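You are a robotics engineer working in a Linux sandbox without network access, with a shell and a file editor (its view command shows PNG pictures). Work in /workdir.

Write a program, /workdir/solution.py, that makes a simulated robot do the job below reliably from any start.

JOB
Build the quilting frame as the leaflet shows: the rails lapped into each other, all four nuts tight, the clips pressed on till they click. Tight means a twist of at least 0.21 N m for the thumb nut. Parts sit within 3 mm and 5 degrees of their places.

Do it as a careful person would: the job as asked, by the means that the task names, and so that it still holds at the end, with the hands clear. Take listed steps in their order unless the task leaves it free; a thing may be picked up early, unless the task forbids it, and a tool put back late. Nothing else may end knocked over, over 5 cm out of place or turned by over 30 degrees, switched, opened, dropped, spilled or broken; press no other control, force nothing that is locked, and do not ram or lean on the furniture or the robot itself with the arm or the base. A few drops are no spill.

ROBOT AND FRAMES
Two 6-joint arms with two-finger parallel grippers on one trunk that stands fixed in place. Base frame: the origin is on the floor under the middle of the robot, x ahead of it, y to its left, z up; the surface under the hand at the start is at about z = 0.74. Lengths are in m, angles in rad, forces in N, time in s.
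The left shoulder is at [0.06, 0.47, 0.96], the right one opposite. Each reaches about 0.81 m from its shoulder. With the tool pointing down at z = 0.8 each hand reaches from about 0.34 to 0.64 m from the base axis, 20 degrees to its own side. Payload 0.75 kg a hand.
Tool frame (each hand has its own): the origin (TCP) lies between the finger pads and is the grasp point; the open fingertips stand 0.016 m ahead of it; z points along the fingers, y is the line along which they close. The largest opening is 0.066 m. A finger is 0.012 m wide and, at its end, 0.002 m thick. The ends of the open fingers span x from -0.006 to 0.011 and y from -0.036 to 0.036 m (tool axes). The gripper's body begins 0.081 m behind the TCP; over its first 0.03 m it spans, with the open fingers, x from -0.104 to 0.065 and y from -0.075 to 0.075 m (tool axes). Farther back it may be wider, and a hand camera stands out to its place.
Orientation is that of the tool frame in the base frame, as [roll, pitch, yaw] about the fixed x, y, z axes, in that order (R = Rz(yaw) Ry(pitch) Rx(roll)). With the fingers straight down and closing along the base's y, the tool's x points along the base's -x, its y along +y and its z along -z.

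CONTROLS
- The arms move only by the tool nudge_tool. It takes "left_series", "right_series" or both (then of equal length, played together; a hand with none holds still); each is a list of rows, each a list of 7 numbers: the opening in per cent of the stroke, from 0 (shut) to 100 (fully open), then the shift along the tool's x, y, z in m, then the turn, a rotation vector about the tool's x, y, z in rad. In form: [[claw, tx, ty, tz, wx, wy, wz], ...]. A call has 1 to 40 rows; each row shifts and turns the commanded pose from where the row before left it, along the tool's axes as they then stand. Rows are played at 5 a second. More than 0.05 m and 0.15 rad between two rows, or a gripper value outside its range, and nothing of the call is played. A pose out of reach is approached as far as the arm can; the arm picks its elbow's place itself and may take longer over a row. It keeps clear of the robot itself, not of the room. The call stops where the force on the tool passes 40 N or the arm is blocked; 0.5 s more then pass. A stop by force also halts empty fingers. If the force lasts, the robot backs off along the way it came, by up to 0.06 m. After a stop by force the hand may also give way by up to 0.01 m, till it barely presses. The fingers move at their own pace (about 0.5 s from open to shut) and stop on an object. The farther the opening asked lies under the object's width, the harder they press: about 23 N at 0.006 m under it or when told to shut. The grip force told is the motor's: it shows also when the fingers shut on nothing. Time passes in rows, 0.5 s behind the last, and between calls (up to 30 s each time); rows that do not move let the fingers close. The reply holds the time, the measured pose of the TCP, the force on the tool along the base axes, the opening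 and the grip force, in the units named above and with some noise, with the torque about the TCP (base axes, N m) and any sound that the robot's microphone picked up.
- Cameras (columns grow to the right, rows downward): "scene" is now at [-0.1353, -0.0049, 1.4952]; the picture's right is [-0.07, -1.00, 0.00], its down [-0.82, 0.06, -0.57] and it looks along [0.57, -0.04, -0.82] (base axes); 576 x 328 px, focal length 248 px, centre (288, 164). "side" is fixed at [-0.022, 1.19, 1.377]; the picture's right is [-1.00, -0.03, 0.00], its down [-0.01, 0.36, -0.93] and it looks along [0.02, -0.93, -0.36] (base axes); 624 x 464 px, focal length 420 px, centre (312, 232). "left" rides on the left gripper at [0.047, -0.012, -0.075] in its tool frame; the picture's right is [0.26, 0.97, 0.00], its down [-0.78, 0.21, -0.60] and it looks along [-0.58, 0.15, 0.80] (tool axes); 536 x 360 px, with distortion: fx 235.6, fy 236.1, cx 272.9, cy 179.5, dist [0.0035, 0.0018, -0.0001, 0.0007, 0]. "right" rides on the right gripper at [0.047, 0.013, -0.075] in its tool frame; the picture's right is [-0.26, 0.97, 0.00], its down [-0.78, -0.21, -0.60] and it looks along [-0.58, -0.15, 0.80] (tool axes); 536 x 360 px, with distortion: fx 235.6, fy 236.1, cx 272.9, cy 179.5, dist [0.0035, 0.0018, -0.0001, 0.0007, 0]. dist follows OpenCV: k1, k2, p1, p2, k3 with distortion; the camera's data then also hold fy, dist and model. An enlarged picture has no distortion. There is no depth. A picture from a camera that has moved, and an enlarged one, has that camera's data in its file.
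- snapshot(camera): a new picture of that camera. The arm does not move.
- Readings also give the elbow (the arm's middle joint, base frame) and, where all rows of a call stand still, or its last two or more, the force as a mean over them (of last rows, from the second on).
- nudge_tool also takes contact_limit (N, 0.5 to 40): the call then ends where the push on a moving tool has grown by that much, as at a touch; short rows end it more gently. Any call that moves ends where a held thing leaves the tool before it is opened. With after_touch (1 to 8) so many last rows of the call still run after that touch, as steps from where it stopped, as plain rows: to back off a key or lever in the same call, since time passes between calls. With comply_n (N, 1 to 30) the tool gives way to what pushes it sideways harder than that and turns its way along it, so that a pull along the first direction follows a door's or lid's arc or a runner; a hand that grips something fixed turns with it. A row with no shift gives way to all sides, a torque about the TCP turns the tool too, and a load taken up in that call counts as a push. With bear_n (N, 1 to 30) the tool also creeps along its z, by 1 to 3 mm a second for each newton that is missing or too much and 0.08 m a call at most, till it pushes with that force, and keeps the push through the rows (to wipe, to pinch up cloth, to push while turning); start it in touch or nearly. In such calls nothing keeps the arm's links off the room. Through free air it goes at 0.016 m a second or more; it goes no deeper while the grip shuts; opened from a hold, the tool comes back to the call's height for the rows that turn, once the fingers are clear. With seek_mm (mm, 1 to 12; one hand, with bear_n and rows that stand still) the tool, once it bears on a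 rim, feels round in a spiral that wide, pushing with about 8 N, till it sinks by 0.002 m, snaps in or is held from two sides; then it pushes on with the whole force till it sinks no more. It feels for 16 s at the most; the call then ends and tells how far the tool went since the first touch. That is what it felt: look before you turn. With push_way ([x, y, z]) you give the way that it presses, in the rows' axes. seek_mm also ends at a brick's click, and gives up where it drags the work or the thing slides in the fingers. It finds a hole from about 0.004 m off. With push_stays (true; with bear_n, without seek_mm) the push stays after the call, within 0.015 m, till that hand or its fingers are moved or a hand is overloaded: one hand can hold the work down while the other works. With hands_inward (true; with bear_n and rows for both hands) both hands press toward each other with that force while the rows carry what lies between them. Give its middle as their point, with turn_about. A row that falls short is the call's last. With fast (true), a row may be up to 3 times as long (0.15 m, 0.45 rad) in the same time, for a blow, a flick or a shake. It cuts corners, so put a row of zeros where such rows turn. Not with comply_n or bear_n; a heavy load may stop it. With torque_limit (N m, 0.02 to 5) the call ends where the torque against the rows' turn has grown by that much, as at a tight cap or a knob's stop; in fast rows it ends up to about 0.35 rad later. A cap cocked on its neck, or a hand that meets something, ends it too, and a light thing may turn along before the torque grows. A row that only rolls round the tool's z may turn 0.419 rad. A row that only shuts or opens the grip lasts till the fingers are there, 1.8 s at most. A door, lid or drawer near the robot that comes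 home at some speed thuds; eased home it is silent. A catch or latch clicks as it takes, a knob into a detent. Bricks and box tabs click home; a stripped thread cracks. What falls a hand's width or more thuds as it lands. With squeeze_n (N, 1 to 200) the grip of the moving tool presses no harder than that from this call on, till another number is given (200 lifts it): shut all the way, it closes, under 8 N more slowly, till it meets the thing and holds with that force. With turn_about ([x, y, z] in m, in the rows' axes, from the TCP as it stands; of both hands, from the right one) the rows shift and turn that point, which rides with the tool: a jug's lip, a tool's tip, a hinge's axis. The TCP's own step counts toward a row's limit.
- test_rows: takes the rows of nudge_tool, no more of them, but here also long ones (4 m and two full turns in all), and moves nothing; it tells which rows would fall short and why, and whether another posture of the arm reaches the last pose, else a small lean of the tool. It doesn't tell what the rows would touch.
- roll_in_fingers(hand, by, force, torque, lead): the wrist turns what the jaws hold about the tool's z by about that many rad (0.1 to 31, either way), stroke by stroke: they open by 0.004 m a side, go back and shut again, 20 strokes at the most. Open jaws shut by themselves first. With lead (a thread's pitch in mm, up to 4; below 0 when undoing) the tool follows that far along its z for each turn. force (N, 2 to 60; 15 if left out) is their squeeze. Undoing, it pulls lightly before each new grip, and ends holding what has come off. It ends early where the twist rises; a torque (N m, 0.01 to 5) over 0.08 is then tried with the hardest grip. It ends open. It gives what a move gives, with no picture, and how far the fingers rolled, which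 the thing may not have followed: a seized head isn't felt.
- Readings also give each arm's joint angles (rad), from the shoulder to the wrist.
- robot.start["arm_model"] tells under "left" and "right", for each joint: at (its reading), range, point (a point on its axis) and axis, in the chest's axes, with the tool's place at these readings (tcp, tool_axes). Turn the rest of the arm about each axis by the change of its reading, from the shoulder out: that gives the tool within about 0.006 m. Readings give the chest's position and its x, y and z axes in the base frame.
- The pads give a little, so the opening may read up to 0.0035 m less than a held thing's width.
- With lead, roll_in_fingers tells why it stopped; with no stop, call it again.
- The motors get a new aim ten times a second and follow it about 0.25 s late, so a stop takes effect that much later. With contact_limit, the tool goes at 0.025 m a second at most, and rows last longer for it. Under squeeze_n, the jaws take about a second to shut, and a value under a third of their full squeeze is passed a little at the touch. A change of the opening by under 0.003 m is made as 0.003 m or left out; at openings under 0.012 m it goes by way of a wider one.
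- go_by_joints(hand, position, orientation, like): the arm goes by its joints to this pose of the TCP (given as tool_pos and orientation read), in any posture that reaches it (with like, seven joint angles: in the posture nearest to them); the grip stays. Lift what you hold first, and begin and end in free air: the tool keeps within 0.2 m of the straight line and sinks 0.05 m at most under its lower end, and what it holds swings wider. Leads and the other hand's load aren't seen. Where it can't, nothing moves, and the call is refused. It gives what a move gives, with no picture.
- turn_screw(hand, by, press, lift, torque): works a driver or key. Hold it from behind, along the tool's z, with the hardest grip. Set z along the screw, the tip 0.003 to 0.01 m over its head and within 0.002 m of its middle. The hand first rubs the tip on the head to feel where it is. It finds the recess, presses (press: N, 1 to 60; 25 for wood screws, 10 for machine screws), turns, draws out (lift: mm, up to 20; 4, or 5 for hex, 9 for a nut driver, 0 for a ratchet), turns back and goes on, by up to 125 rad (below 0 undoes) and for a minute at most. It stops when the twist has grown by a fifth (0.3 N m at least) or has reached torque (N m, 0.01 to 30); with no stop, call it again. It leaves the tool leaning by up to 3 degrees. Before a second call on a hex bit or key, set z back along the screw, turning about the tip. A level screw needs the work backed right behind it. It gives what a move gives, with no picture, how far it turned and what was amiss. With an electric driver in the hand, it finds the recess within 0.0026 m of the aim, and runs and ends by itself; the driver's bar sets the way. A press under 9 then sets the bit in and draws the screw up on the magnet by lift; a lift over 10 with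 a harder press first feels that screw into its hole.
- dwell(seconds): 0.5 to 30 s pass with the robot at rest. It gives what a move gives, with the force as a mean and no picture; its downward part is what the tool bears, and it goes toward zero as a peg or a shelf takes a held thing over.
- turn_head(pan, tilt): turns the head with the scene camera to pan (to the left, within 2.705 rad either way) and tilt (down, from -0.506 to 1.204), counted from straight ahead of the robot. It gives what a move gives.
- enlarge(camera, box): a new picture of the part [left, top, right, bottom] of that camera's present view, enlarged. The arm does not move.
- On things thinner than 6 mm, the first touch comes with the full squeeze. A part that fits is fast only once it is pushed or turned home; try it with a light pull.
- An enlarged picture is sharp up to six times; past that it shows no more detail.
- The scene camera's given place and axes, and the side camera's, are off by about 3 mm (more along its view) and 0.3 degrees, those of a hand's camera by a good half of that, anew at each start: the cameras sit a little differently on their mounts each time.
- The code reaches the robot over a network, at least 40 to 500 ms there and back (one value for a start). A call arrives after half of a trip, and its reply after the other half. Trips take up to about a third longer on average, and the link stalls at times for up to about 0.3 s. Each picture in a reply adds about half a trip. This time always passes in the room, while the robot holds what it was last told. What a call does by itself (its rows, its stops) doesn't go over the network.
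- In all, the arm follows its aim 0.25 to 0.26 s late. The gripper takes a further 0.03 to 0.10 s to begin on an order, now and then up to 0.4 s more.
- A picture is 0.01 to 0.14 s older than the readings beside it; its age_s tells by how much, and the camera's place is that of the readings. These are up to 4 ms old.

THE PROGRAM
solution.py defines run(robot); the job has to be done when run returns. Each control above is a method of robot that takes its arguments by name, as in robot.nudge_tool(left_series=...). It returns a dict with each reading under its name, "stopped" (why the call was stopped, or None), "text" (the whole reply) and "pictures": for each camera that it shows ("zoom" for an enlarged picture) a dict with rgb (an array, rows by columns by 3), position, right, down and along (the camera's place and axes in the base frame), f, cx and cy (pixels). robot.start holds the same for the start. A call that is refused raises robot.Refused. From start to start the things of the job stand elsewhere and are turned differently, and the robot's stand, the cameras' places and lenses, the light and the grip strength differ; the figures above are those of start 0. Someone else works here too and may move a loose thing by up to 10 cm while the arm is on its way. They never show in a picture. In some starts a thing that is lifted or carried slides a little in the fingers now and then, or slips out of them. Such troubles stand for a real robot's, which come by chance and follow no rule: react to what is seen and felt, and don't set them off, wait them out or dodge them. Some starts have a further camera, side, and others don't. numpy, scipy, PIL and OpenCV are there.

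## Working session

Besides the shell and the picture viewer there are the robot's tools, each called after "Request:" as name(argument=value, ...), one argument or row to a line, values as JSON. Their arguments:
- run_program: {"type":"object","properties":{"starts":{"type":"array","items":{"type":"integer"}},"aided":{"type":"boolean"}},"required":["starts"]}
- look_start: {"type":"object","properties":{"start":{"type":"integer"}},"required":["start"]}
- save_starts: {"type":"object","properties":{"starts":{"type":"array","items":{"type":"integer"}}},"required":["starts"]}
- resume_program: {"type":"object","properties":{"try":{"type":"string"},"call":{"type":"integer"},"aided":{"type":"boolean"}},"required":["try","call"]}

Start 0 reads:
time_s: 0.0
left_tool_pos: [0.2856, -0.0315, 0.9559]
left_orientation: [3.126, -0.007, 3.135]
left_force: [-0.4, -0.1, 0.5]
left_torque: [-0.04, -0.02, -0.02]
left_grip_width: 0.0659
left_gripper_force: 0.0
left_joint angles: [1.148, 0.784, 0.0, 0.702, 0.002, 1.672, 1.141]
left_elbow: [0.164, 0.2379, 1.13]
right_tool_pos: [0.3216, -0.4423, 1.0573]
right_orientation: [-3.141, -0.012, -3.142]
right_force: [0.2, -1.0, 0.1]
right_torque: [0.0, -0.04, -0.01]
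right_grip_width: 0.0659
right_gripper_force: 0.1
right_joint angles: [0.105, -0.307, 0.0, 1.902, 0.0, 1.56, 0.105]
right_elbow: [0.026, -0.4739, 1.2642]
chest position: [-0.0001, -0.0001, 0.9599]
chest axes: [[1.0, -0.0004, 0.0], [0.0004, 1.0, 0.0], [0.0, 0.0, 1.0]]
head pan, tilt: [-0.07, 0.965]
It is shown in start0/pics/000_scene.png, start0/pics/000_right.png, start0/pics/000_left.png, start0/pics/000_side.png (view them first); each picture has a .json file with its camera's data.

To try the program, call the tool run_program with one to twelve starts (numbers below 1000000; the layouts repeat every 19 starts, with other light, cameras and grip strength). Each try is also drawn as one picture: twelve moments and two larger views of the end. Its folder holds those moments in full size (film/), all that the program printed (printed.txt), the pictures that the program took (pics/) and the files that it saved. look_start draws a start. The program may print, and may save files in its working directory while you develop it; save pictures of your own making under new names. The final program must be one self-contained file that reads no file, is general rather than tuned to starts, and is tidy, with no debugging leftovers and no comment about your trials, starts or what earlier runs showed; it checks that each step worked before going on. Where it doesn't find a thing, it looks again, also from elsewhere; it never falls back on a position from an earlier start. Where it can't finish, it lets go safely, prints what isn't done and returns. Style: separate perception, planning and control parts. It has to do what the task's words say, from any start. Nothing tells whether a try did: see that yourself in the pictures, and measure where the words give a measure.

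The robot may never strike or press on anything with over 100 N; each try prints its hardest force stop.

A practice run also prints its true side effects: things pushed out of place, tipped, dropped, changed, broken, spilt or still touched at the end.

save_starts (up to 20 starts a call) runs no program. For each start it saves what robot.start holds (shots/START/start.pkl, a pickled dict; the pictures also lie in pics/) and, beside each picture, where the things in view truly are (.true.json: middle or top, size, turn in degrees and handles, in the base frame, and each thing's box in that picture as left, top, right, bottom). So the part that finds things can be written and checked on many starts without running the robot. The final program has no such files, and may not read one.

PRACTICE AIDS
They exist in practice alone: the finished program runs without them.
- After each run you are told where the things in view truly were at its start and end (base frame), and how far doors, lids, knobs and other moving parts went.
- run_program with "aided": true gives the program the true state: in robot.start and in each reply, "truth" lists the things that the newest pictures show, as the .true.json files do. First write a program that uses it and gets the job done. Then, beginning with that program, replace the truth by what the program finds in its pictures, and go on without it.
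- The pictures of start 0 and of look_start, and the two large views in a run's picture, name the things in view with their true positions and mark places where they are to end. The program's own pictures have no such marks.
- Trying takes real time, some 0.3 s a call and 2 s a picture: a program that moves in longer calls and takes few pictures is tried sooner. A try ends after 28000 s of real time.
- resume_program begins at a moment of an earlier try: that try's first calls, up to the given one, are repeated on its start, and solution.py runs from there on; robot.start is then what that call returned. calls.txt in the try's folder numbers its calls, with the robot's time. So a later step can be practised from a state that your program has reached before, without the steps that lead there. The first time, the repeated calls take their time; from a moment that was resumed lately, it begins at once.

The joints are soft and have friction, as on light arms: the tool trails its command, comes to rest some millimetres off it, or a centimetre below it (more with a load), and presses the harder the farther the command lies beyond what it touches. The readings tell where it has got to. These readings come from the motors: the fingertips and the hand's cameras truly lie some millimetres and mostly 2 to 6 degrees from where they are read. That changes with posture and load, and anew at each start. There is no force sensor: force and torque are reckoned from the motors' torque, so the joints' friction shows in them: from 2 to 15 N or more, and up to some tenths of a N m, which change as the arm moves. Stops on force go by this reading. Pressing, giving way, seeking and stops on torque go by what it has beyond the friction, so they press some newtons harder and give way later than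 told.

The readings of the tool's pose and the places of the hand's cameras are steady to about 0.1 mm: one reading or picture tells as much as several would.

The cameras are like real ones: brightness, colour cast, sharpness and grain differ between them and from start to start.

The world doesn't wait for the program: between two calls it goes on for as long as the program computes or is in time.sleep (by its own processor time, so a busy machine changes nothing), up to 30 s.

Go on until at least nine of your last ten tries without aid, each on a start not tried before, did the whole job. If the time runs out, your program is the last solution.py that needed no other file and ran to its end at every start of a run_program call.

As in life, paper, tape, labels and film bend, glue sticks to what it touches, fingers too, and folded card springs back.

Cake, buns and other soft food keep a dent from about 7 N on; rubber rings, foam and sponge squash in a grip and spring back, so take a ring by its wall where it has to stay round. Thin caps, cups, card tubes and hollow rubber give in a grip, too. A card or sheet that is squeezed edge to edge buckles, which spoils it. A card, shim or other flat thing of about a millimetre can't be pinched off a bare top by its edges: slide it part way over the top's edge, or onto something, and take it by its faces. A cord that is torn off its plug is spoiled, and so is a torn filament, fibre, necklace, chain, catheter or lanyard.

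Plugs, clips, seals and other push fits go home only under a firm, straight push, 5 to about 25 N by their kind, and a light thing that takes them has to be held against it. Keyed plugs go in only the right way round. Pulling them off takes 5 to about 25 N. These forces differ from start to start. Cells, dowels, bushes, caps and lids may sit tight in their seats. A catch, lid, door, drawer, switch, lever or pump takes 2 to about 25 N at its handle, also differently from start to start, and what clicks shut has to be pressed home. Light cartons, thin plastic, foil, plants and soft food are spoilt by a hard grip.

```bash
cd /workdir; ls -laR . | head -50; cat start0/pics/*.json; nproc; free -g; python3 -c "import cv2, scipy, numpy; print(cv2.__version__, scipy.__version__, numpy.__version__)"
```

```text
.:
total 16
drwxr-xr-x  4 agent agent 4096 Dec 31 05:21 .
drwxr-xr-x 22 root  root  4096 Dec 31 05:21 ..
drwxr-xr-x  2 agent agent 4096 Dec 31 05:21 pics
drwxr-xr-x  3 agent agent 4096 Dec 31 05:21 start0

./pics:
total 8
drwxr-xr-x 2 agent agent 4096 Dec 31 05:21 .
drwxr-xr-x 4 agent agent 4096 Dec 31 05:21 ..

./start0:
total 12
drwxr-xr-x 3 agent agent 4096 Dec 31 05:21 .
drwxr-xr-x 4 agent agent 4096 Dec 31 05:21 ..
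drwxr-xr-x 2 agent agent 4096 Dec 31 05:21 pics

./start0/pics:
total 1272
drwxr-xr-x 2 agent agent   4096 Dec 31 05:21 .
drwxr-xr-x 3 agent agent   4096 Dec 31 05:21 ..
-rw-r--r-- 1 agent agent    274 Jan  1  1970 000_left.json
-rw-r--r-- 1 agent agent 262076 Jan  1  1970 000_left.png
-rw-r--r-- 1 agent agent    277 Jan  1  1970 000_right.json
-rw-r--r-- 1 agent agent 260107 Jan  1  1970 000_right.png
-rw-r--r-- 1 agent agent    201 Jan  1  1970 000_scene.json
-rw-r--r-- 1 agent agent 282809 Jan  1  1970 000_scene.png
-rw-r--r-- 1 agent agent    193 Jan  1  1970 000_side.json
-rw-r--r-- 1 agent agent 466479 Jan  1  1970 000_side.png
{"position": [0.2394, -0.0444, 1.0328], "right": [-0.25, 0.9682, 0.0154], "down": [0.7804, 0.1921, 0.595], "along": [0.5731, 0.1607, -0.8035], "f": 235.6, "cx": 272.9, "cy": 179.5, "fy": 236.1, "dist": [0.0035, 0.0018, -0.0001, 0.0007, 0], "model": "radial", "age_s": 0.036}{"position": [0.2764, -0.4297, 1.134], "right": [0.256, 0.9667, -0.0034], "down": [0.7817, -0.2049, 0.5891], "along": [0.5687, -0.1534, -0.8081], "f": 235.6, "cx": 272.9, "cy": 179.5, "fy": 236.1, "dist": [0.0035, 0.0018, -0.0001, 0.0007, 0], "model": "radial", "age_s": 0.039}{"position": [-0.1353, -0.0049, 1.4952], "right": [-0.0695, -0.9976, 0.0], "down": [-0.8199, 0.0572, -0.5696], "along": [0.5682, -0.0396, -0.8219], "f": 248.4, "cx": 288.0, "cy": 164.0, "age_s": 0.025}{"position": [-0.022, 1.19, 1.377], "right": [-0.9997, -0.0258, 0.0], "down": [-0.0093, 0.3599, -0.933], "along": [0.0241, -0.9327, -0.36], "f": 420.1, "cx": 312.0, "cy": 232.0, "age_s": 0.023}2
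               total        used        free      shared  buff/cache   available
Mem:               3           0           3           0           0           3
Swap:              0           0           0
4.12.0 1.16.1 2.3.5
```

View /workdir/start0/pics/000_scene.png

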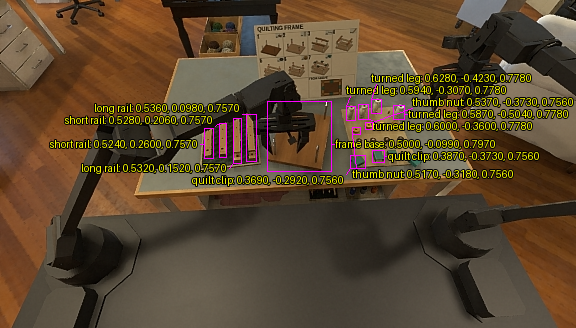

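View /workdir/start0/pics/000_right.png

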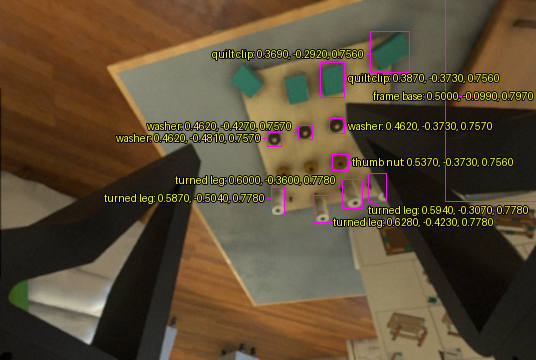

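View /workdir/start0/pics/000_left.png

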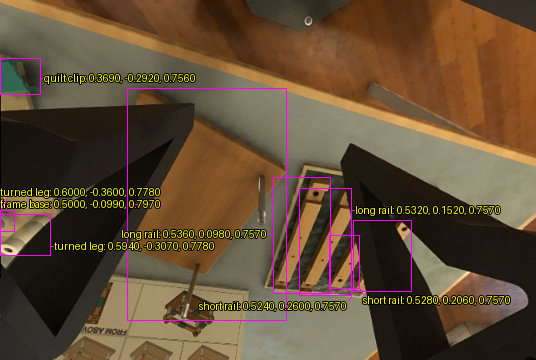

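View /workdir/start0/pics/000_side.png

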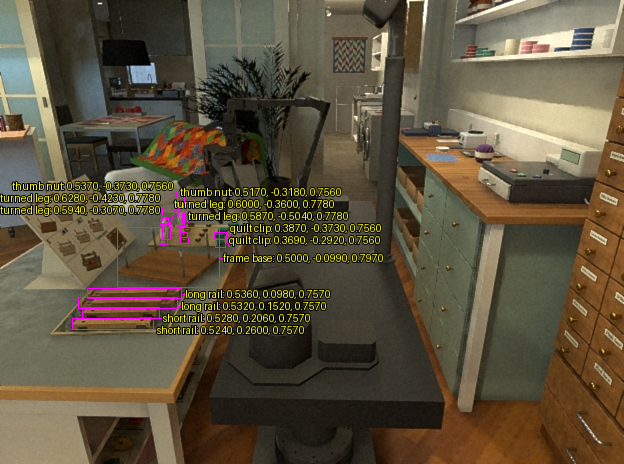

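Request:
save_starts(
  starts=[0,1,2,3,4,5,6,7,8,9,10,11,12,13,14,15,16,17,18,19],
)

```text
shots/0: start.pkl, pics/000_scene.true.json, pics/000_right.true.json, pics/000_left.true.json, pics/000_side.true.json
shots/1: start.pkl, pics/000_scene.true.json, pics/000_right.true.json, pics/000_left.true.json, pics/000_side.true.json
shots/2: start.pkl, pics/000_scene.true.json, pics/000_right.true.json, pics/000_left.true.json, pics/000_side.true.json
shots/3: start.pkl, pics/000_scene.true.json, pics/000_right.true.json, pics/000_left.true.json, pics/000_side.true.json
shots/4: start.pkl, pics/000_scene.true.json, pics/000_right.true.json, pics/000_left.true.json, pics/000_side.true.json
shots/5: start.pkl, pics/000_scene.true.json, pics/000_right.true.json, pics/000_left.true.json, pics/000_side.true.json
shots/6: start.pkl, pics/000_scene.true.json, pics/000_right.true.json, pics/000_left.true.json, pics/000_side.true.json
shots/7: start.pkl, pics/000_scene.true.json, pics/000_right.true.json, pics/000_left.true.json, pics/000_side.true.json
shots/8: start.pkl, pics/000_scene.true.json, pics/000_right.true.json, pics/000_left.true.json, pics/000_side.true.json
shots/9: start.pkl, pics/000_scene.true.json, pics/000_right.true.json, pics/000_left.true.json, pics/000_side.true.json
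shots/10: start.pkl, pics/000_scene.true.json, pics/000_right.true.json, pics/000_left.true.json, pics/000_side.true.json
shots/11: start.pkl, pics/000_scene.true.json, pics/000_right.true.json, pics/000_left.true.json, pics/000_side.true.json
shots/12: start.pkl, pics/000_scene.true.json, pics/000_right.true.json, pics/000_left.true.json, pics/000_side.true.json
shots/13: start.pkl, pics/000_scene.true.json, pics/000_right.true.json, pics/000_left.true.json, pics/000_side.true.json
shots/14: start.pkl, pics/000_scene.true.json, pics/000_right.true.json, pics/000_left.true.json, pics/000_side.true.json
shots/15: start.pkl, pics/000_scene.true.json, pics/000_right.true.json, pics/000_left.true.json, pics/000_side.true.json
shots/16: start.pkl, pics/000_scene.true.json, pics/000_right.true.json, pics/000_left.true.json, pics/000_side.true.json
shots/17: start.pkl, pics/000_scene.true.json, pics/000_right.true.json, pics/000_left.true.json, pics/000_side.true.json
shots/18: start.pkl, pics/000_scene.true.json, pics/000_right.true.json, pics/000_left.true.json, pics/000_side.true.json
shots/19: start.pkl, pics/000_scene.true.json, pics/000_right.true.json, pics/000_left.true.json, pics/000_side.true.json
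```

```bash
cd /workdir; cat > solution.py <<'EOF'
import numpy as np, pickle
from PIL import Image
def run(robot):
    s=robot.start
    print({k:v for k,v in s.items() if k!='pictures'})
    r=robot.enlarge(camera='scene', box=[250,15,370,100])
    print({k:v for k,v in r.items() if k!='pictures'})
    print({k:v for k,v in r['pictures']['zoom'].items() if k!='rgb'})
    r=robot.enlarge(camera='scene', box=[250,20,310,60])
    r=robot.enlarge(camera='scene', box=[305,20,365,60])
    r=robot.enlarge(camera='scene', box=[250,50,310,90])
    r=robot.enlarge(camera='scene', box=[305,50,365,100])
    r=robot.enlarge(camera='scene', box=[190,105,280,175])
    r=robot.enlarge(camera='scene', box=[330,90,440,175])
    print([m for m in dir(robot) if not m.startswith('_')])
EOF
```

```text
(no output)
```

Request:
run_program(
  starts=[0],
  aided=true,
)

```text
start 0: the program ran to its end; ended at 1 s after 7 calls; force stops 0; side effects: none; picture: runs/002_start0/film.png
truly, at the start (base frame, m): frame base middle [0.5, -0.099, 0.797], turned -17.0 degrees; long rail middle [0.536, 0.098, 0.757], turned 4.0 degrees; short rail middle [0.528, 0.206, 0.757], turned 4.0 degrees; long rail middle [0.532, 0.152, 0.757], turned 4.0 degrees; short rail middle [0.524, 0.26, 0.757], turned 4.0 degrees; turned leg middle [0.594, -0.307, 0.778], turned 92.0 degrees; turned leg middle [0.6, -0.36, 0.778], turned 92.0 degrees; washer middle [0.462, -0.373, 0.757], turned -90.0 degrees; turned leg middle [0.628, -0.423, 0.778], turned 119.0 degrees; washer middle [0.462, -0.427, 0.757], turned -90.0 degrees; turned leg middle [0.587, -0.504, 0.778], turned 117.0 degrees; washer middle [0.462, -0.481, 0.757], turned -90.0 degrees; thumb nut middle [0.517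, -0.318, 0.756], turned -76.0 degrees; quilt clip middle [0.369, -0.292, 0.756], turned 112.0 degrees; thumb nut middle [0.537, -0.373, 0.756], turned -90.0 degrees; quilt clip middle [0.387, -0.373, 0.756], turned 0.0 degrees
truly, at the end (base frame, m): frame base middle [0.5, -0.099, 0.797], turned -17.0 degrees; long rail middle [0.536, 0.098, 0.757], turned 4.0 degrees; short rail middle [0.528, 0.206, 0.757], turned 4.0 degrees; long rail middle [0.532, 0.152, 0.757], turned 4.0 degrees; short rail middle [0.524, 0.26, 0.757], turned 4.0 degrees; turned leg middle [0.594, -0.307, 0.778], turned 92.0 degrees; washer middle [0.462, -0.319, 0.757], turned -90.0 degrees; turned leg middle [0.6, -0.36, 0.778], turned 92.0 degrees; washer middle [0.462, -0.373, 0.757], turned -90.0 degrees; turned leg middle [0.628, -0.423, 0.778], turned 119.0 degrees; washer middle [0.462, -0.427, 0.757], turned -90.0 degrees; turned leg middle [0.587, -0.504, 0.778], turned 117.0 degrees; washer middle [0.462, -0.481, 0.757], turned -90.0 degrees; thumb nut middle [0.517, -0.318, 0.756], turned -76.0 degrees; quilt clip middle [0.369, -0.292, 0.756], turned 112.0 degrees; thumb nut middle [0.537, -0.373, 0.756], turned -90.0 degrees
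ame base', 'centre': [0.5, -0.099, 0.797], 'size': [0.27, 0.2, 0.114], 'yaw': -17.0, 'tilt': 0, 'foot_top_z': [0.74, 0.854]}, {'name': 'long rail', 'centre': [0.536, 0.098, 0.757], 'size': [0.268, 0.024, 0.018], 'yaw': 4.0, 'tilt': 0, 'foot_top_z': [0.748, 0.766]}, {'name': 'short rail', 'centre': [0.528, 0.206, 0.757], 'size': [0.198, 0.024, 0.018], 'yaw': 4.0, 'tilt': 0, 'foot_top_z': [0.748, 0.766]}, {'name': 'long rail', 'centre': [0.532, 0.152, 0.757], 'size': [0.268, 0.024, 0.018], 'yaw': 4.0, 'tilt': 0, 'foot_top_z': [0.748, 0.766]}, {'name': 'short rail', 'centre': [0.524, 0.26, 0.757], 'size': [0.198, 0.024, 0.018], 'yaw': 4.0, 'tilt': 0, 'foot_top_z': [0.748, 0.766]}, {'name': 'turned leg', 'centre': [0.594, -0.307, 0.778], 'size': [0.024, 0.024, 0.06], 'yaw': 92.0, 'tilt': 0, 'foot_top_z': [0.748, 0.808]}, {'name': 'turned leg', 'centre': [0.6, -0.36, 0.778], 'size': [0.024, 0.024, 0.06], 'yaw': 92.0, 'tilt': 0, 'foot_top_z': [0.748, 0.808]}, {'name': 'washer', 'centre': [0.462, -0.373, 0.757], 'size': [0.024, 0.024, 0.005], 'yaw': -90.0, 'tilt': 0, 'foot_top_z': [0.755, 0.76]}, {'name': 'turned leg', 'centre': [0.628, -0.423, 0.778], 'size': [0.024, 0.024, 0.06], 'yaw': 119.0, 'tilt': 0, 'foot_top_z': [0.748, 0.808]}, {'name': 'washer', 'centre': [0.462, -0.427, 0.757], 'size': [0.024, 0.024, 0.005], 'yaw': -90.0, 'tilt': 0, 'foot_top_z': [0.755, 0.76]}, {'name': 'turned leg', 'centre': [0.587, -0.504, 0.778], 'size': [0.024, 0.024, 0.06], 'yaw': 117.0, 'tilt': 0, 'foot_top_z': [0.748, 0.808]}, {'name': 'washer', 'centre': [0.462, -0.481, 0.757], 'size': [0.024, 0.024, 0.005], 'yaw': -90.0, 'tilt': 0, 'foot_top_z': [0.755, 0.76]}, {'name': 'thumb nut', 'centre': [0.517, -0.318, 0.756], 'size': [0.028, 0.028, 0.016], 'yaw': -76.0, 'tilt': 0, 'foot_top_z': [0.748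, 0.764]}, {'name': 'quilt clip', 'centre': [0.369, -0.292, 0.756], 'size': [0.04, 0.031, 0.017], 'yaw': 112.0, 'tilt': 0, 'foot_top_z': [0.748, 0.765]}, {'name': 'thumb nut', 'centre': [0.537, -0.373, 0.756], 'size': [0.028, 0.028, 0.016], 'yaw': -90.0, 'tilt': 0, 'foot_top_z': [0.748, 0.764]}, {'name': 'quilt clip', 'centre': [0.387, -0.373, 0.756], 'size': [0.04, 0.031, 0.017], 'yaw': 0.0, 'tilt': 0, 'foot_top_z': [0.748, 0.765]}]}
{'position': array([-0.1353, -0.005 ,  1.4952]), 'right': array([-0.0692, -0.9976,  0.    ]), 'down': array([-0.82  ,  0.0569, -0.5696]), 'along': array([ 0.5682, -0.0394, -0.8219]), 'f': 958.7, 'cx': 203.1, 'cy': 575.0, 'age_s': 0.029}
['Refused', 'start']
```

```bash
cd /workdir; ls -R runs | head -50; head -c 6000 runs/002_start0/printed.txt; echo; cat runs/002_start0/calls.txt; cat shots/0/pics/000_scene.true.json
```

```text
runs:
002_start0

runs/002_start0:
calls.txt
film
film.png
pics
printed.txt
solution.py

runs/002_start0/film:
00_0s.png
01_0s.png
02_0s.png
03_0s.png
04_0s.png
05_0s.png
06_1s.png
07_1s.png
08_1s.png
09_1s.png
10_1s.png
11_1s.png

runs/002_start0/pics:
000_left.json
000_left.png
000_right.json
000_right.png
000_scene.json
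000_scene.png
000_side.json
000_side.png
001_zoom.json
001_zoom.png
002_zoom.json
002_zoom.png
003_zoom.json
003_zoom.png
004_zoom.json
004_zoom.png
005_zoom.json
005_zoom.png
006_zoom.json
006_zoom.png
007_zoom.json
007_zoom.png
{'stopped': None, 'text': 'time_s: 0.0\nleft_tool_pos: [0.2856, -0.0315, 0.9559]\nleft_orientation: [3.126, -0.007, 3.135]\nleft_force: [-0.4, -0.1, 0.5]\nleft_torque: [-0.04, -0.02, -0.02]\nleft_grip_width: 0.0659\nleft_gripper_force: 0.0\nleft_joint angles: [1.148, 0.784, 0.0, 0.702, 0.002, 1.672, 1.141]\nleft_elbow: [0.164, 0.2379, 1.13]\nright_tool_pos: [0.3216, -0.4423, 1.0573]\nright_orientation: [-3.141, -0.012, -3.142]\nright_force: [0.2, -1.0, 0.1]\nright_torque: [0.0, -0.04, -0.01]\nright_grip_width: 0.0659\nright_gripper_force: 0.1\nright_joint angles: [0.105, -0.307, 0.0, 1.902, 0.0, 1.56, 0.105]\nright_elbow: [0.026, -0.4739, 1.2642]\nchest position: [-0.0001, -0.0001, 0.9599]\nchest axes: [[1.0, -0.0004, 0.0], [0.0004, 1.0, 0.0], [0.0, 0.0, 1.0]]\nhead pan, tilt: [-0.07, 0.965]', 'time_s': 0.0, 'left_tool_pos': [0.2856, -0.0315, 0.9559], 'left_orientation': [3.126, -0.007, 3.135], 'left_force': [-0.4, -0.1, 0.5], 'left_torque': [-0.04, -0.02, -0.02], 'left_grip_width': 0.0659, 'left_gripper_force': 0.0, 'left_joint angles': [1.148, 0.784, 0.0, 0.702, 0.002, 1.672, 1.141], 'left_elbow': [0.164, 0.2379, 1.13], 'right_tool_pos': [0.3216, -0.4423, 1.0573], 'right_orientation': [-3.141, -0.012, -3.142], 'right_force': [0.2, -1.0, 0.1], 'right_torque': [0.0, -0.04, -0.01], 'right_grip_width': 0.0659, 'right_gripper_force': 0.1, 'right_joint angles': [0.105, -0.307, 0.0, 1.902, 0.0, 1.56, 0.105], 'right_elbow': [0.026, -0.4739, 1.2642], 'chest position': [-0.0001, -0.0001, 0.9599], 'chest axes': [[1.0, -0.0004, 0.0], [0.0004, 1.0, 0.0], [0.0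, 0.0, 1.0]], 'head pan, tilt': [-0.07, 0.965], 'truth': [{'name': 'frame base', 'centre': [0.5, -0.099, 0.797], 'size': [0.27, 0.2, 0.114], 'yaw': -17.0, 'tilt': 0, 'foot_top_z': [0.74, 0.854]}, {'name': 'long rail', 'centre': [0.536, 0.098, 0.757], 'size': [0.268, 0.024, 0.018], 'yaw': 4.0, 'tilt': 0, 'foot_top_z': [0.748, 0.766]}, {'name': 'short rail', 'centre': [0.528, 0.206, 0.757], 'size': [0.198, 0.024, 0.018], 'yaw': 4.0, 'tilt': 0, 'foot_top_z': [0.748, 0.766]}, {'name': 'long rail', 'centre': [0.532, 0.152, 0.757], 'size': [0.268, 0.024, 0.018], 'yaw': 4.0, 'tilt': 0, 'foot_top_z': [0.748, 0.766]}, {'name': 'short rail', 'centre': [0.524, 0.26, 0.757], 'size': [0.198, 0.024, 0.018], 'yaw': 4.0, 'tilt': 0, 'foot_top_z': [0.748, 0.766]}, {'name': 'turned leg', 'centre': [0.594, -0.307, 0.778], 'size': [0.024, 0.024, 0.06], 'yaw': 92.0, 'tilt': 0, 'foot_top_z': [0.748, 0.808]}, {'name': 'turned leg', 'centre': [0.6, -0.36, 0.778], 'size': [0.024, 0.024, 0.06], 'yaw': 92.0, 'tilt': 0, 'foot_top_z': [0.748, 0.808]}, {'name': 'washer', 'centre': [0.462, -0.373, 0.757], 'size': [0.024, 0.024, 0.005], 'yaw': -90.0, 'tilt': 0, 'foot_top_z': [0.755, 0.76]}, {'name': 'turned leg', 'centre': [0.628, -0.423, 0.778], 'size': [0.024, 0.024, 0.06], 'yaw': 119.0, 'tilt': 0, 'foot_top_z': [0.748, 0.808]}, {'name': 'washer', 'centre': [0.462, -0.427, 0.757], 'size': [0.024, 0.024, 0.005], 'yaw': -90.0, 'tilt': 0, 'foot_top_z': [0.755, 0.76]}, {'name': 'turned leg', 'centre': [0.587, -0.504, 0.778], 'size': [0.024, 0.024, 0.06], 'yaw': 117.0, 'tilt': 0, 'foot_top_z': [0.748, 0.808]}, {'name': 'washer', 'centre': [0.462, -0.481, 0.757], 'size': [0.024, 0.024, 0.005], 'yaw': -90.0, 'tilt': 0, 'foot_top_z': [0.755, 0.76]}, {'name': 'thumb nut', 'centre': [0.517, -0.318, 0.756], 'size':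 [0.028, 0.028, 0.016], 'yaw': -76.0, 'tilt': 0, 'foot_top_z': [0.748, 0.764]}, {'name': 'quilt clip', 'centre': [0.369, -0.292, 0.756], 'size': [0.04, 0.031, 0.017], 'yaw': 112.0, 'tilt': 0, 'foot_top_z': [0.748, 0.765]}, {'name': 'thumb nut', 'centre': [0.537, -0.373, 0.756], 'size': [0.028, 0.028, 0.016], 'yaw': -90.0, 'tilt': 0, 'foot_top_z': [0.748, 0.764]}, {'name': 'quilt clip', 'centre': [0.387, -0.373, 0.756], 'size': [0.04, 0.031, 0.017], 'yaw': 0.0, 'tilt': 0, 'foot_top_z': [0.748, 0.765]}], 'arm_model': {'left': {'at': [1.14773, 0.78435, 0.0, 0.70215, 0.0014, 1.6722, 1.14075], 'range': [[-3.05433, 3.05433], [-1.81514, 1.22173], [0.0, 0.0], [0.03491, 3.10669], [-3.05433, 3.05433], [-1.8326, 2.19911], [-3.05433, 3.05433]], 'point': [[0.06, 0.47, -0.048], [0.06, 0.47, 0.0], [0.06, 0.47, 0.0], [0.1643, 0.2383, 0.1703], [0.2461, 0.0566, 0.1872], [0.287, -0.0342, 0.1956], [0.2862, -0.0327, 0.0909]], 'axis': [[0.0, 0.0, -1.0], [0.9118, 0.4106, 0.0], [0.0, 0.0, 0.0], [0.9118, 0.4106, 0.0], [-0.4091, 0.9086, -0.0843], [0.9119, 0.4105, -0.0014], [0.0083, -0.015, 0.9999]], 'slides': [False, False, False, False, False, False, False], 'tcp': [0.2855, -0.0312, -0.0041], 'tool_axes': [[-1.0, 0.0062, 0.0076], [0.0064, 0.9999, 0.0149], [-0.0075, 0.015, -0.9999]]}, 'right': {'at': [0.10489, -0.30805, 0.0, 1.90189, 0.00087, 1.5605, 0.10455], 'range': [[-3.05433, 3.05433], [-1.81514, 1.22173], [0.0, 0.0], [0.03491, 3.10669], [-3.05433, 3.05433], [-1.8326, 2.19911], [-3.05433, 3.05433]], 'point': [[0.06, -0.47, -0.048], [0.06, -0.47, 0.0], [0.06, -0.47, 0.0], [0.026, -0.4736, 0.3039], [0.2248, -0.4526, 0.2993], [0.3243, -0.4422, 0.297], [0.3229, -0.4422, 0.1922]], 'axis': [[0.0, 0.0, 1.0], [-0.1048, 0.9945, 0.0], [0.0, 0.0, 0.0], [-0.1048, 0.9945, 0.0], [0.9942, 0.1048, -0.0232],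 [-0.1048, 0.9945, 0.0008], [-0.0129, -0.0006, -0.9999]], 'slides': [False, False, False, False, False, False, False], 'tcp': [0.3218, -0.4423, 0.0973], 'tool_axes': [[-0.9999, 0.0004, 0.0122], [0.0004, 1.0, -0.0006], [-0.0122, -0.0006, -0.9999]]}}}
{'stopped': None, 'text': '3.86 times; it has an f, cx and cy of its own', '3.86 times; it has an f, cx and cy of its own': '', 'truth': [{'name': 'frame base', 'centre': [0.5, -0.099, 0.797], 'size': [0.27, 0.2, 0.114], 'yaw': -17.0, 'tilt': 0, 'foot_top_z': [0.74, 0.854]}, {'name': 'long rail', 'centre': [0.536, 0.098, 0.757], 'size': [0.268, 0.024, 0.018], 'yaw': 4.0, 'tilt': 0, 'foot_top_z': [0.748, 0.766]}, {'name': 'short rail', 'centre': [0.528, 0.206, 0.757], 'size': [0.198, 0.024, 0.018], 'yaw': 4.0, 'tilt': 0, 'foot_top_z': [0.748, 0.766]}, {'name': 'long
1 0.1 s enlarge
2 0.2 s enlarge
3 0.3 s enlarge
4 0.4 s enlarge
5 0.6 s enlarge
6 0.7 s enlarge
7 0.8 s enlarge
{"time_s": 0.0, "things": [{"name": "frame base", "centre": [0.5, -0.099, 0.797], "size": [0.27, 0.2, 0.114], "yaw": -17.0, "tilt": 0, "foot_top_z": [0.74, 0.854], "box": [267, 101, 331, 171]}, {"name": "long rail", "centre": [0.536, 0.098, 0.757], "size": [0.268, 0.024, 0.018], "yaw": 4.0, "tilt": 0, "foot_top_z": [0.748, 0.766], "box": [246, 114, 256, 161]}, {"name": "short rail", "centre": [0.528, 0.206, 0.757], "size": [0.198, 0.024, 0.018], "yaw": 4.0, "tilt": 0, "foot_top_z": [0.748, 0.766], "box": [219, 123, 226, 157]}, {"name": "long rail", "centre": [0.532, 0.152, 0.757], "size": [0.268, 0.024, 0.018], "yaw": 4.0, "tilt": 0, "foot_top_z": [0.748, 0.766], "box": [233, 118, 241, 163]}, {"name": "short rail", "centre": [0.524, 0.26, 0.757], "size": [0.198, 0.024, 0.018], "yaw": 4.0, "tilt": 0, "foot_top_z": [0.748, 0.766], "box": [204, 128, 213, 158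]}, {"name": "turned leg", "centre": [0.594, -0.307, 0.778], "size": [0.024, 0.024, 0.06], "yaw": 92.0, "tilt": 0, "foot_top_z": [0.748, 0.808], "box": [346, 106, 355, 120]}, {"name": "turned leg", "centre": [0.6, -0.36, 0.778], "size": [0.024, 0.024, 0.06], "yaw": 92.0, "tilt": 0, "foot_top_z": [0.748, 0.808], "box": [358, 104, 368, 119]}, {"name": "washer", "centre": [0.462, -0.373, 0.757], "size": [0.024, 0.024, 0.005], "yaw": -90.0, "tilt": 0, "foot_top_z": [0.755, 0.76]}, {"name": "turned leg", "centre": [0.628, -0.423, 0.778], "size": [0.024, 0.024, 0.06], "yaw": 119.0, "tilt": 0, "foot_top_z": [0.748, 0.808], "box": [371, 99, 381, 113]}, {"name": "washer", "centre": [0.462, -0.427, 0.757], "size": [0.024, 0.024, 0.005], "yaw": -90.0, "tilt": 0, "foot_top_z": [0.755, 0.76]}, {"name": "turned leg", "centre": [0.587, -0.504, 0.778], "size": [0.024, 0.024, 0.06], "yaw": 117.0, "tilt": 0, "foot_top_z": [0.748, 0.808], "box": [393, 105, 404, 119]}, {"name": "washer", "centre": [0.462, -0.481, 0.757], "size": [0.024, 0.024, 0.005], "yaw": -90.0, "tilt": 0, "foot_top_z": [0.755, 0.76]}, {"name": "thumb nut", "centre": [0.517, -0.318, 0.756], "size": [0.028, 0.028, 0.016], "yaw": -76.0, "tilt": 0, "foot_top_z": [0.748, 0.764], "box": [352, 127, 360, 134]}, {"name": "quilt clip", "centre": [0.369, -0.292, 0.756], "size": [0.04, 0.031, 0.017], "yaw": 112.0, "tilt": 0, "foot_top_z": [0.748, 0.765], "box": [350, 155, 365, 168]}, {"name": "thumb nut", "centre": [0.537, -0.373, 0.756], "size": [0.028, 0.028, 0.016], "yaw": -90.0, "tilt": 0, "foot_top_z": [0.748, 0.764], "box": [365, 122, 372, 129]}, {"name": "quilt clip", "centre": [0.387, -0.373, 0.756], "size": [0.04, 0.031, 0.017], "yaw": 0.0, "tilt": 0, "foot_top_z": [0.748, 0.765], "box": [372, 150, 384, 162]}]}
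```

View /workdir/runs/002_start0/film.png

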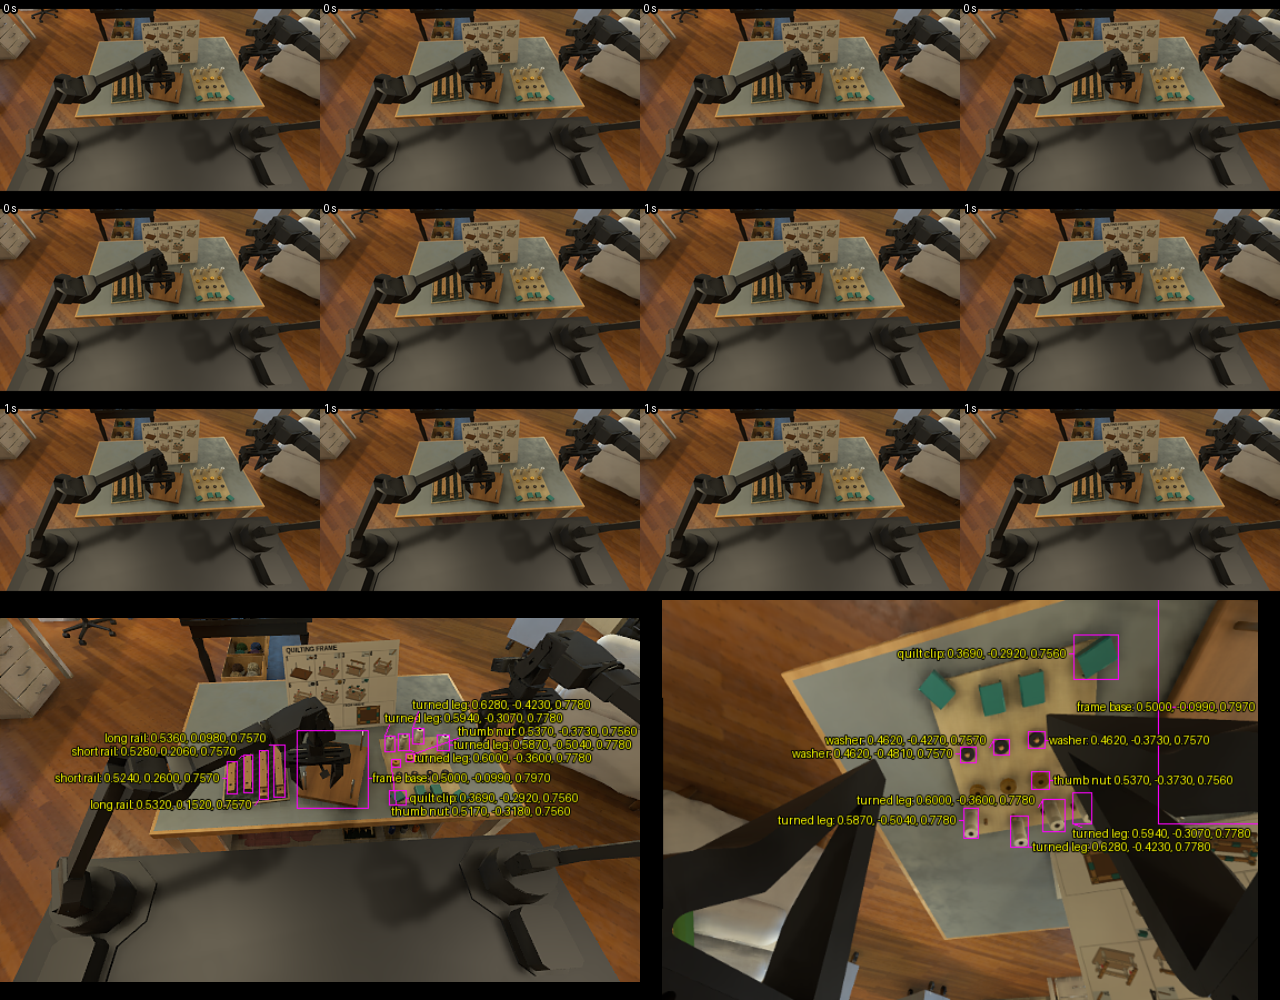

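```bash
cd /workdir; mkdir -p tools tmp; cat > tools/mont.py <<'EOF'
import sys
from PIL import Image, ImageDraw
# usage: mont.py out cols scale files...
out=sys.argv[1]; cols=int(sys.argv[2]); sc=float(sys.argv[3]); fs=sys.argv[4:]
ims=[Image.open(f).convert('RGB') for f in fs]
ims=[i.resize((int(i.width*sc),int(i.height*sc)),Image.LANCZOS) for i in ims]
w=max(i.width for i in ims); h=max(i.height for i in ims)
rows=(len(ims)+cols-1)//cols
M=Image.new('RGB',(w*cols,h*rows))
d=ImageDraw.Draw(M)
for k,i in enumerate(ims):
    M.paste(i,((k%cols)*w,(k//cols)*h))
    p=fs[k].split('/')
    d.text(((k%cols)*w+2,(k//cols)*h+2),(p[-3]+'/' if len(p)>2 else '')+p[-1],fill=(255,255,0))
M.save(out)
EOF
python3 tools/mont.py tmp/a.png 2 1.6 runs/002_start0/pics/00[2-5]_zoom.png; python3 tools/mont.py tmp/b.png 2 1.6 runs/002_start0/pics/00[167]_zoom.png; python3 -c "
from PIL import Image; import glob
for f in sorted(glob.glob('runs/002_start0/pics/*zoom.png')): print(Image.open(f).size, open(f[:-3]+'json').read())"
```

```text
(576, 328) {"position": [-0.1353, -0.005, 1.4952], "right": [-0.0692, -0.9976, 0.0], "down": [-0.82, 0.0569, -0.5696], "along": [0.5682, -0.0394, -0.8219], "f": 958.7, "cx": 203.1, "cy": 575.0, "age_s": 0.029}
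(576, 328) {"position": [-0.1353, -0.005, 1.4952], "right": [-0.0691, -0.9976, 0.0], "down": [-0.82, 0.0568, -0.5696], "along": [0.5682, -0.0394, -0.8219], "f": 2037.2, "cx": 353.6, "cy": 1180.8, "age_s": 0.016}
(576, 328) {"position": [-0.1353, -0.005, 1.4952], "right": [-0.0691, -0.9976, 0.0], "down": [-0.82, 0.0568, -0.5696], "along": [0.5682, -0.0394, -0.8219], "f": 2037.2, "cx": -97.4, "cy": 1180.8, "age_s": 0.026}
(576, 328) {"position": [-0.1353, -0.005, 1.4952], "right": [-0.0691, -0.9976, 0.0], "down": [-0.82, 0.0568, -0.5696], "along": [0.5682, -0.0394, -0.8219], "f": 2037.2, "cx": 353.6, "cy": 934.8, "age_s": 0.024}
(576, 328) {"position": [-0.1353, -0.005, 1.4952], "right": [-0.0691, -0.9976, 0.0], "down": [-0.82, 0.0568, -0.5696], "along": [0.5682, -0.0394, -0.8219], "f": 1629.7, "cx": -20.3, "cy": 747.8, "age_s": 0.021}
(576, 328) {"position": [-0.1353, -0.005, 1.4952], "right": [-0.0691, -0.9976, 0.0], "down": [-0.82, 0.0568, -0.5696], "along": [0.5682, -0.0394, -0.8219], "f": 1164.1, "cx": 536.3, "cy": 276.5, "age_s": 0.032}
(576, 328) {"position": [-0.1353, -0.005, 1.4952], "right": [-0.0691, -0.9976, 0.0], "down": [-0.82, 0.0568, -0.5696], "along": [0.5682, -0.0394, -0.8219], "f": 958.7, "cx": -86.3, "cy": 285.6, "age_s": 0.019}
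```

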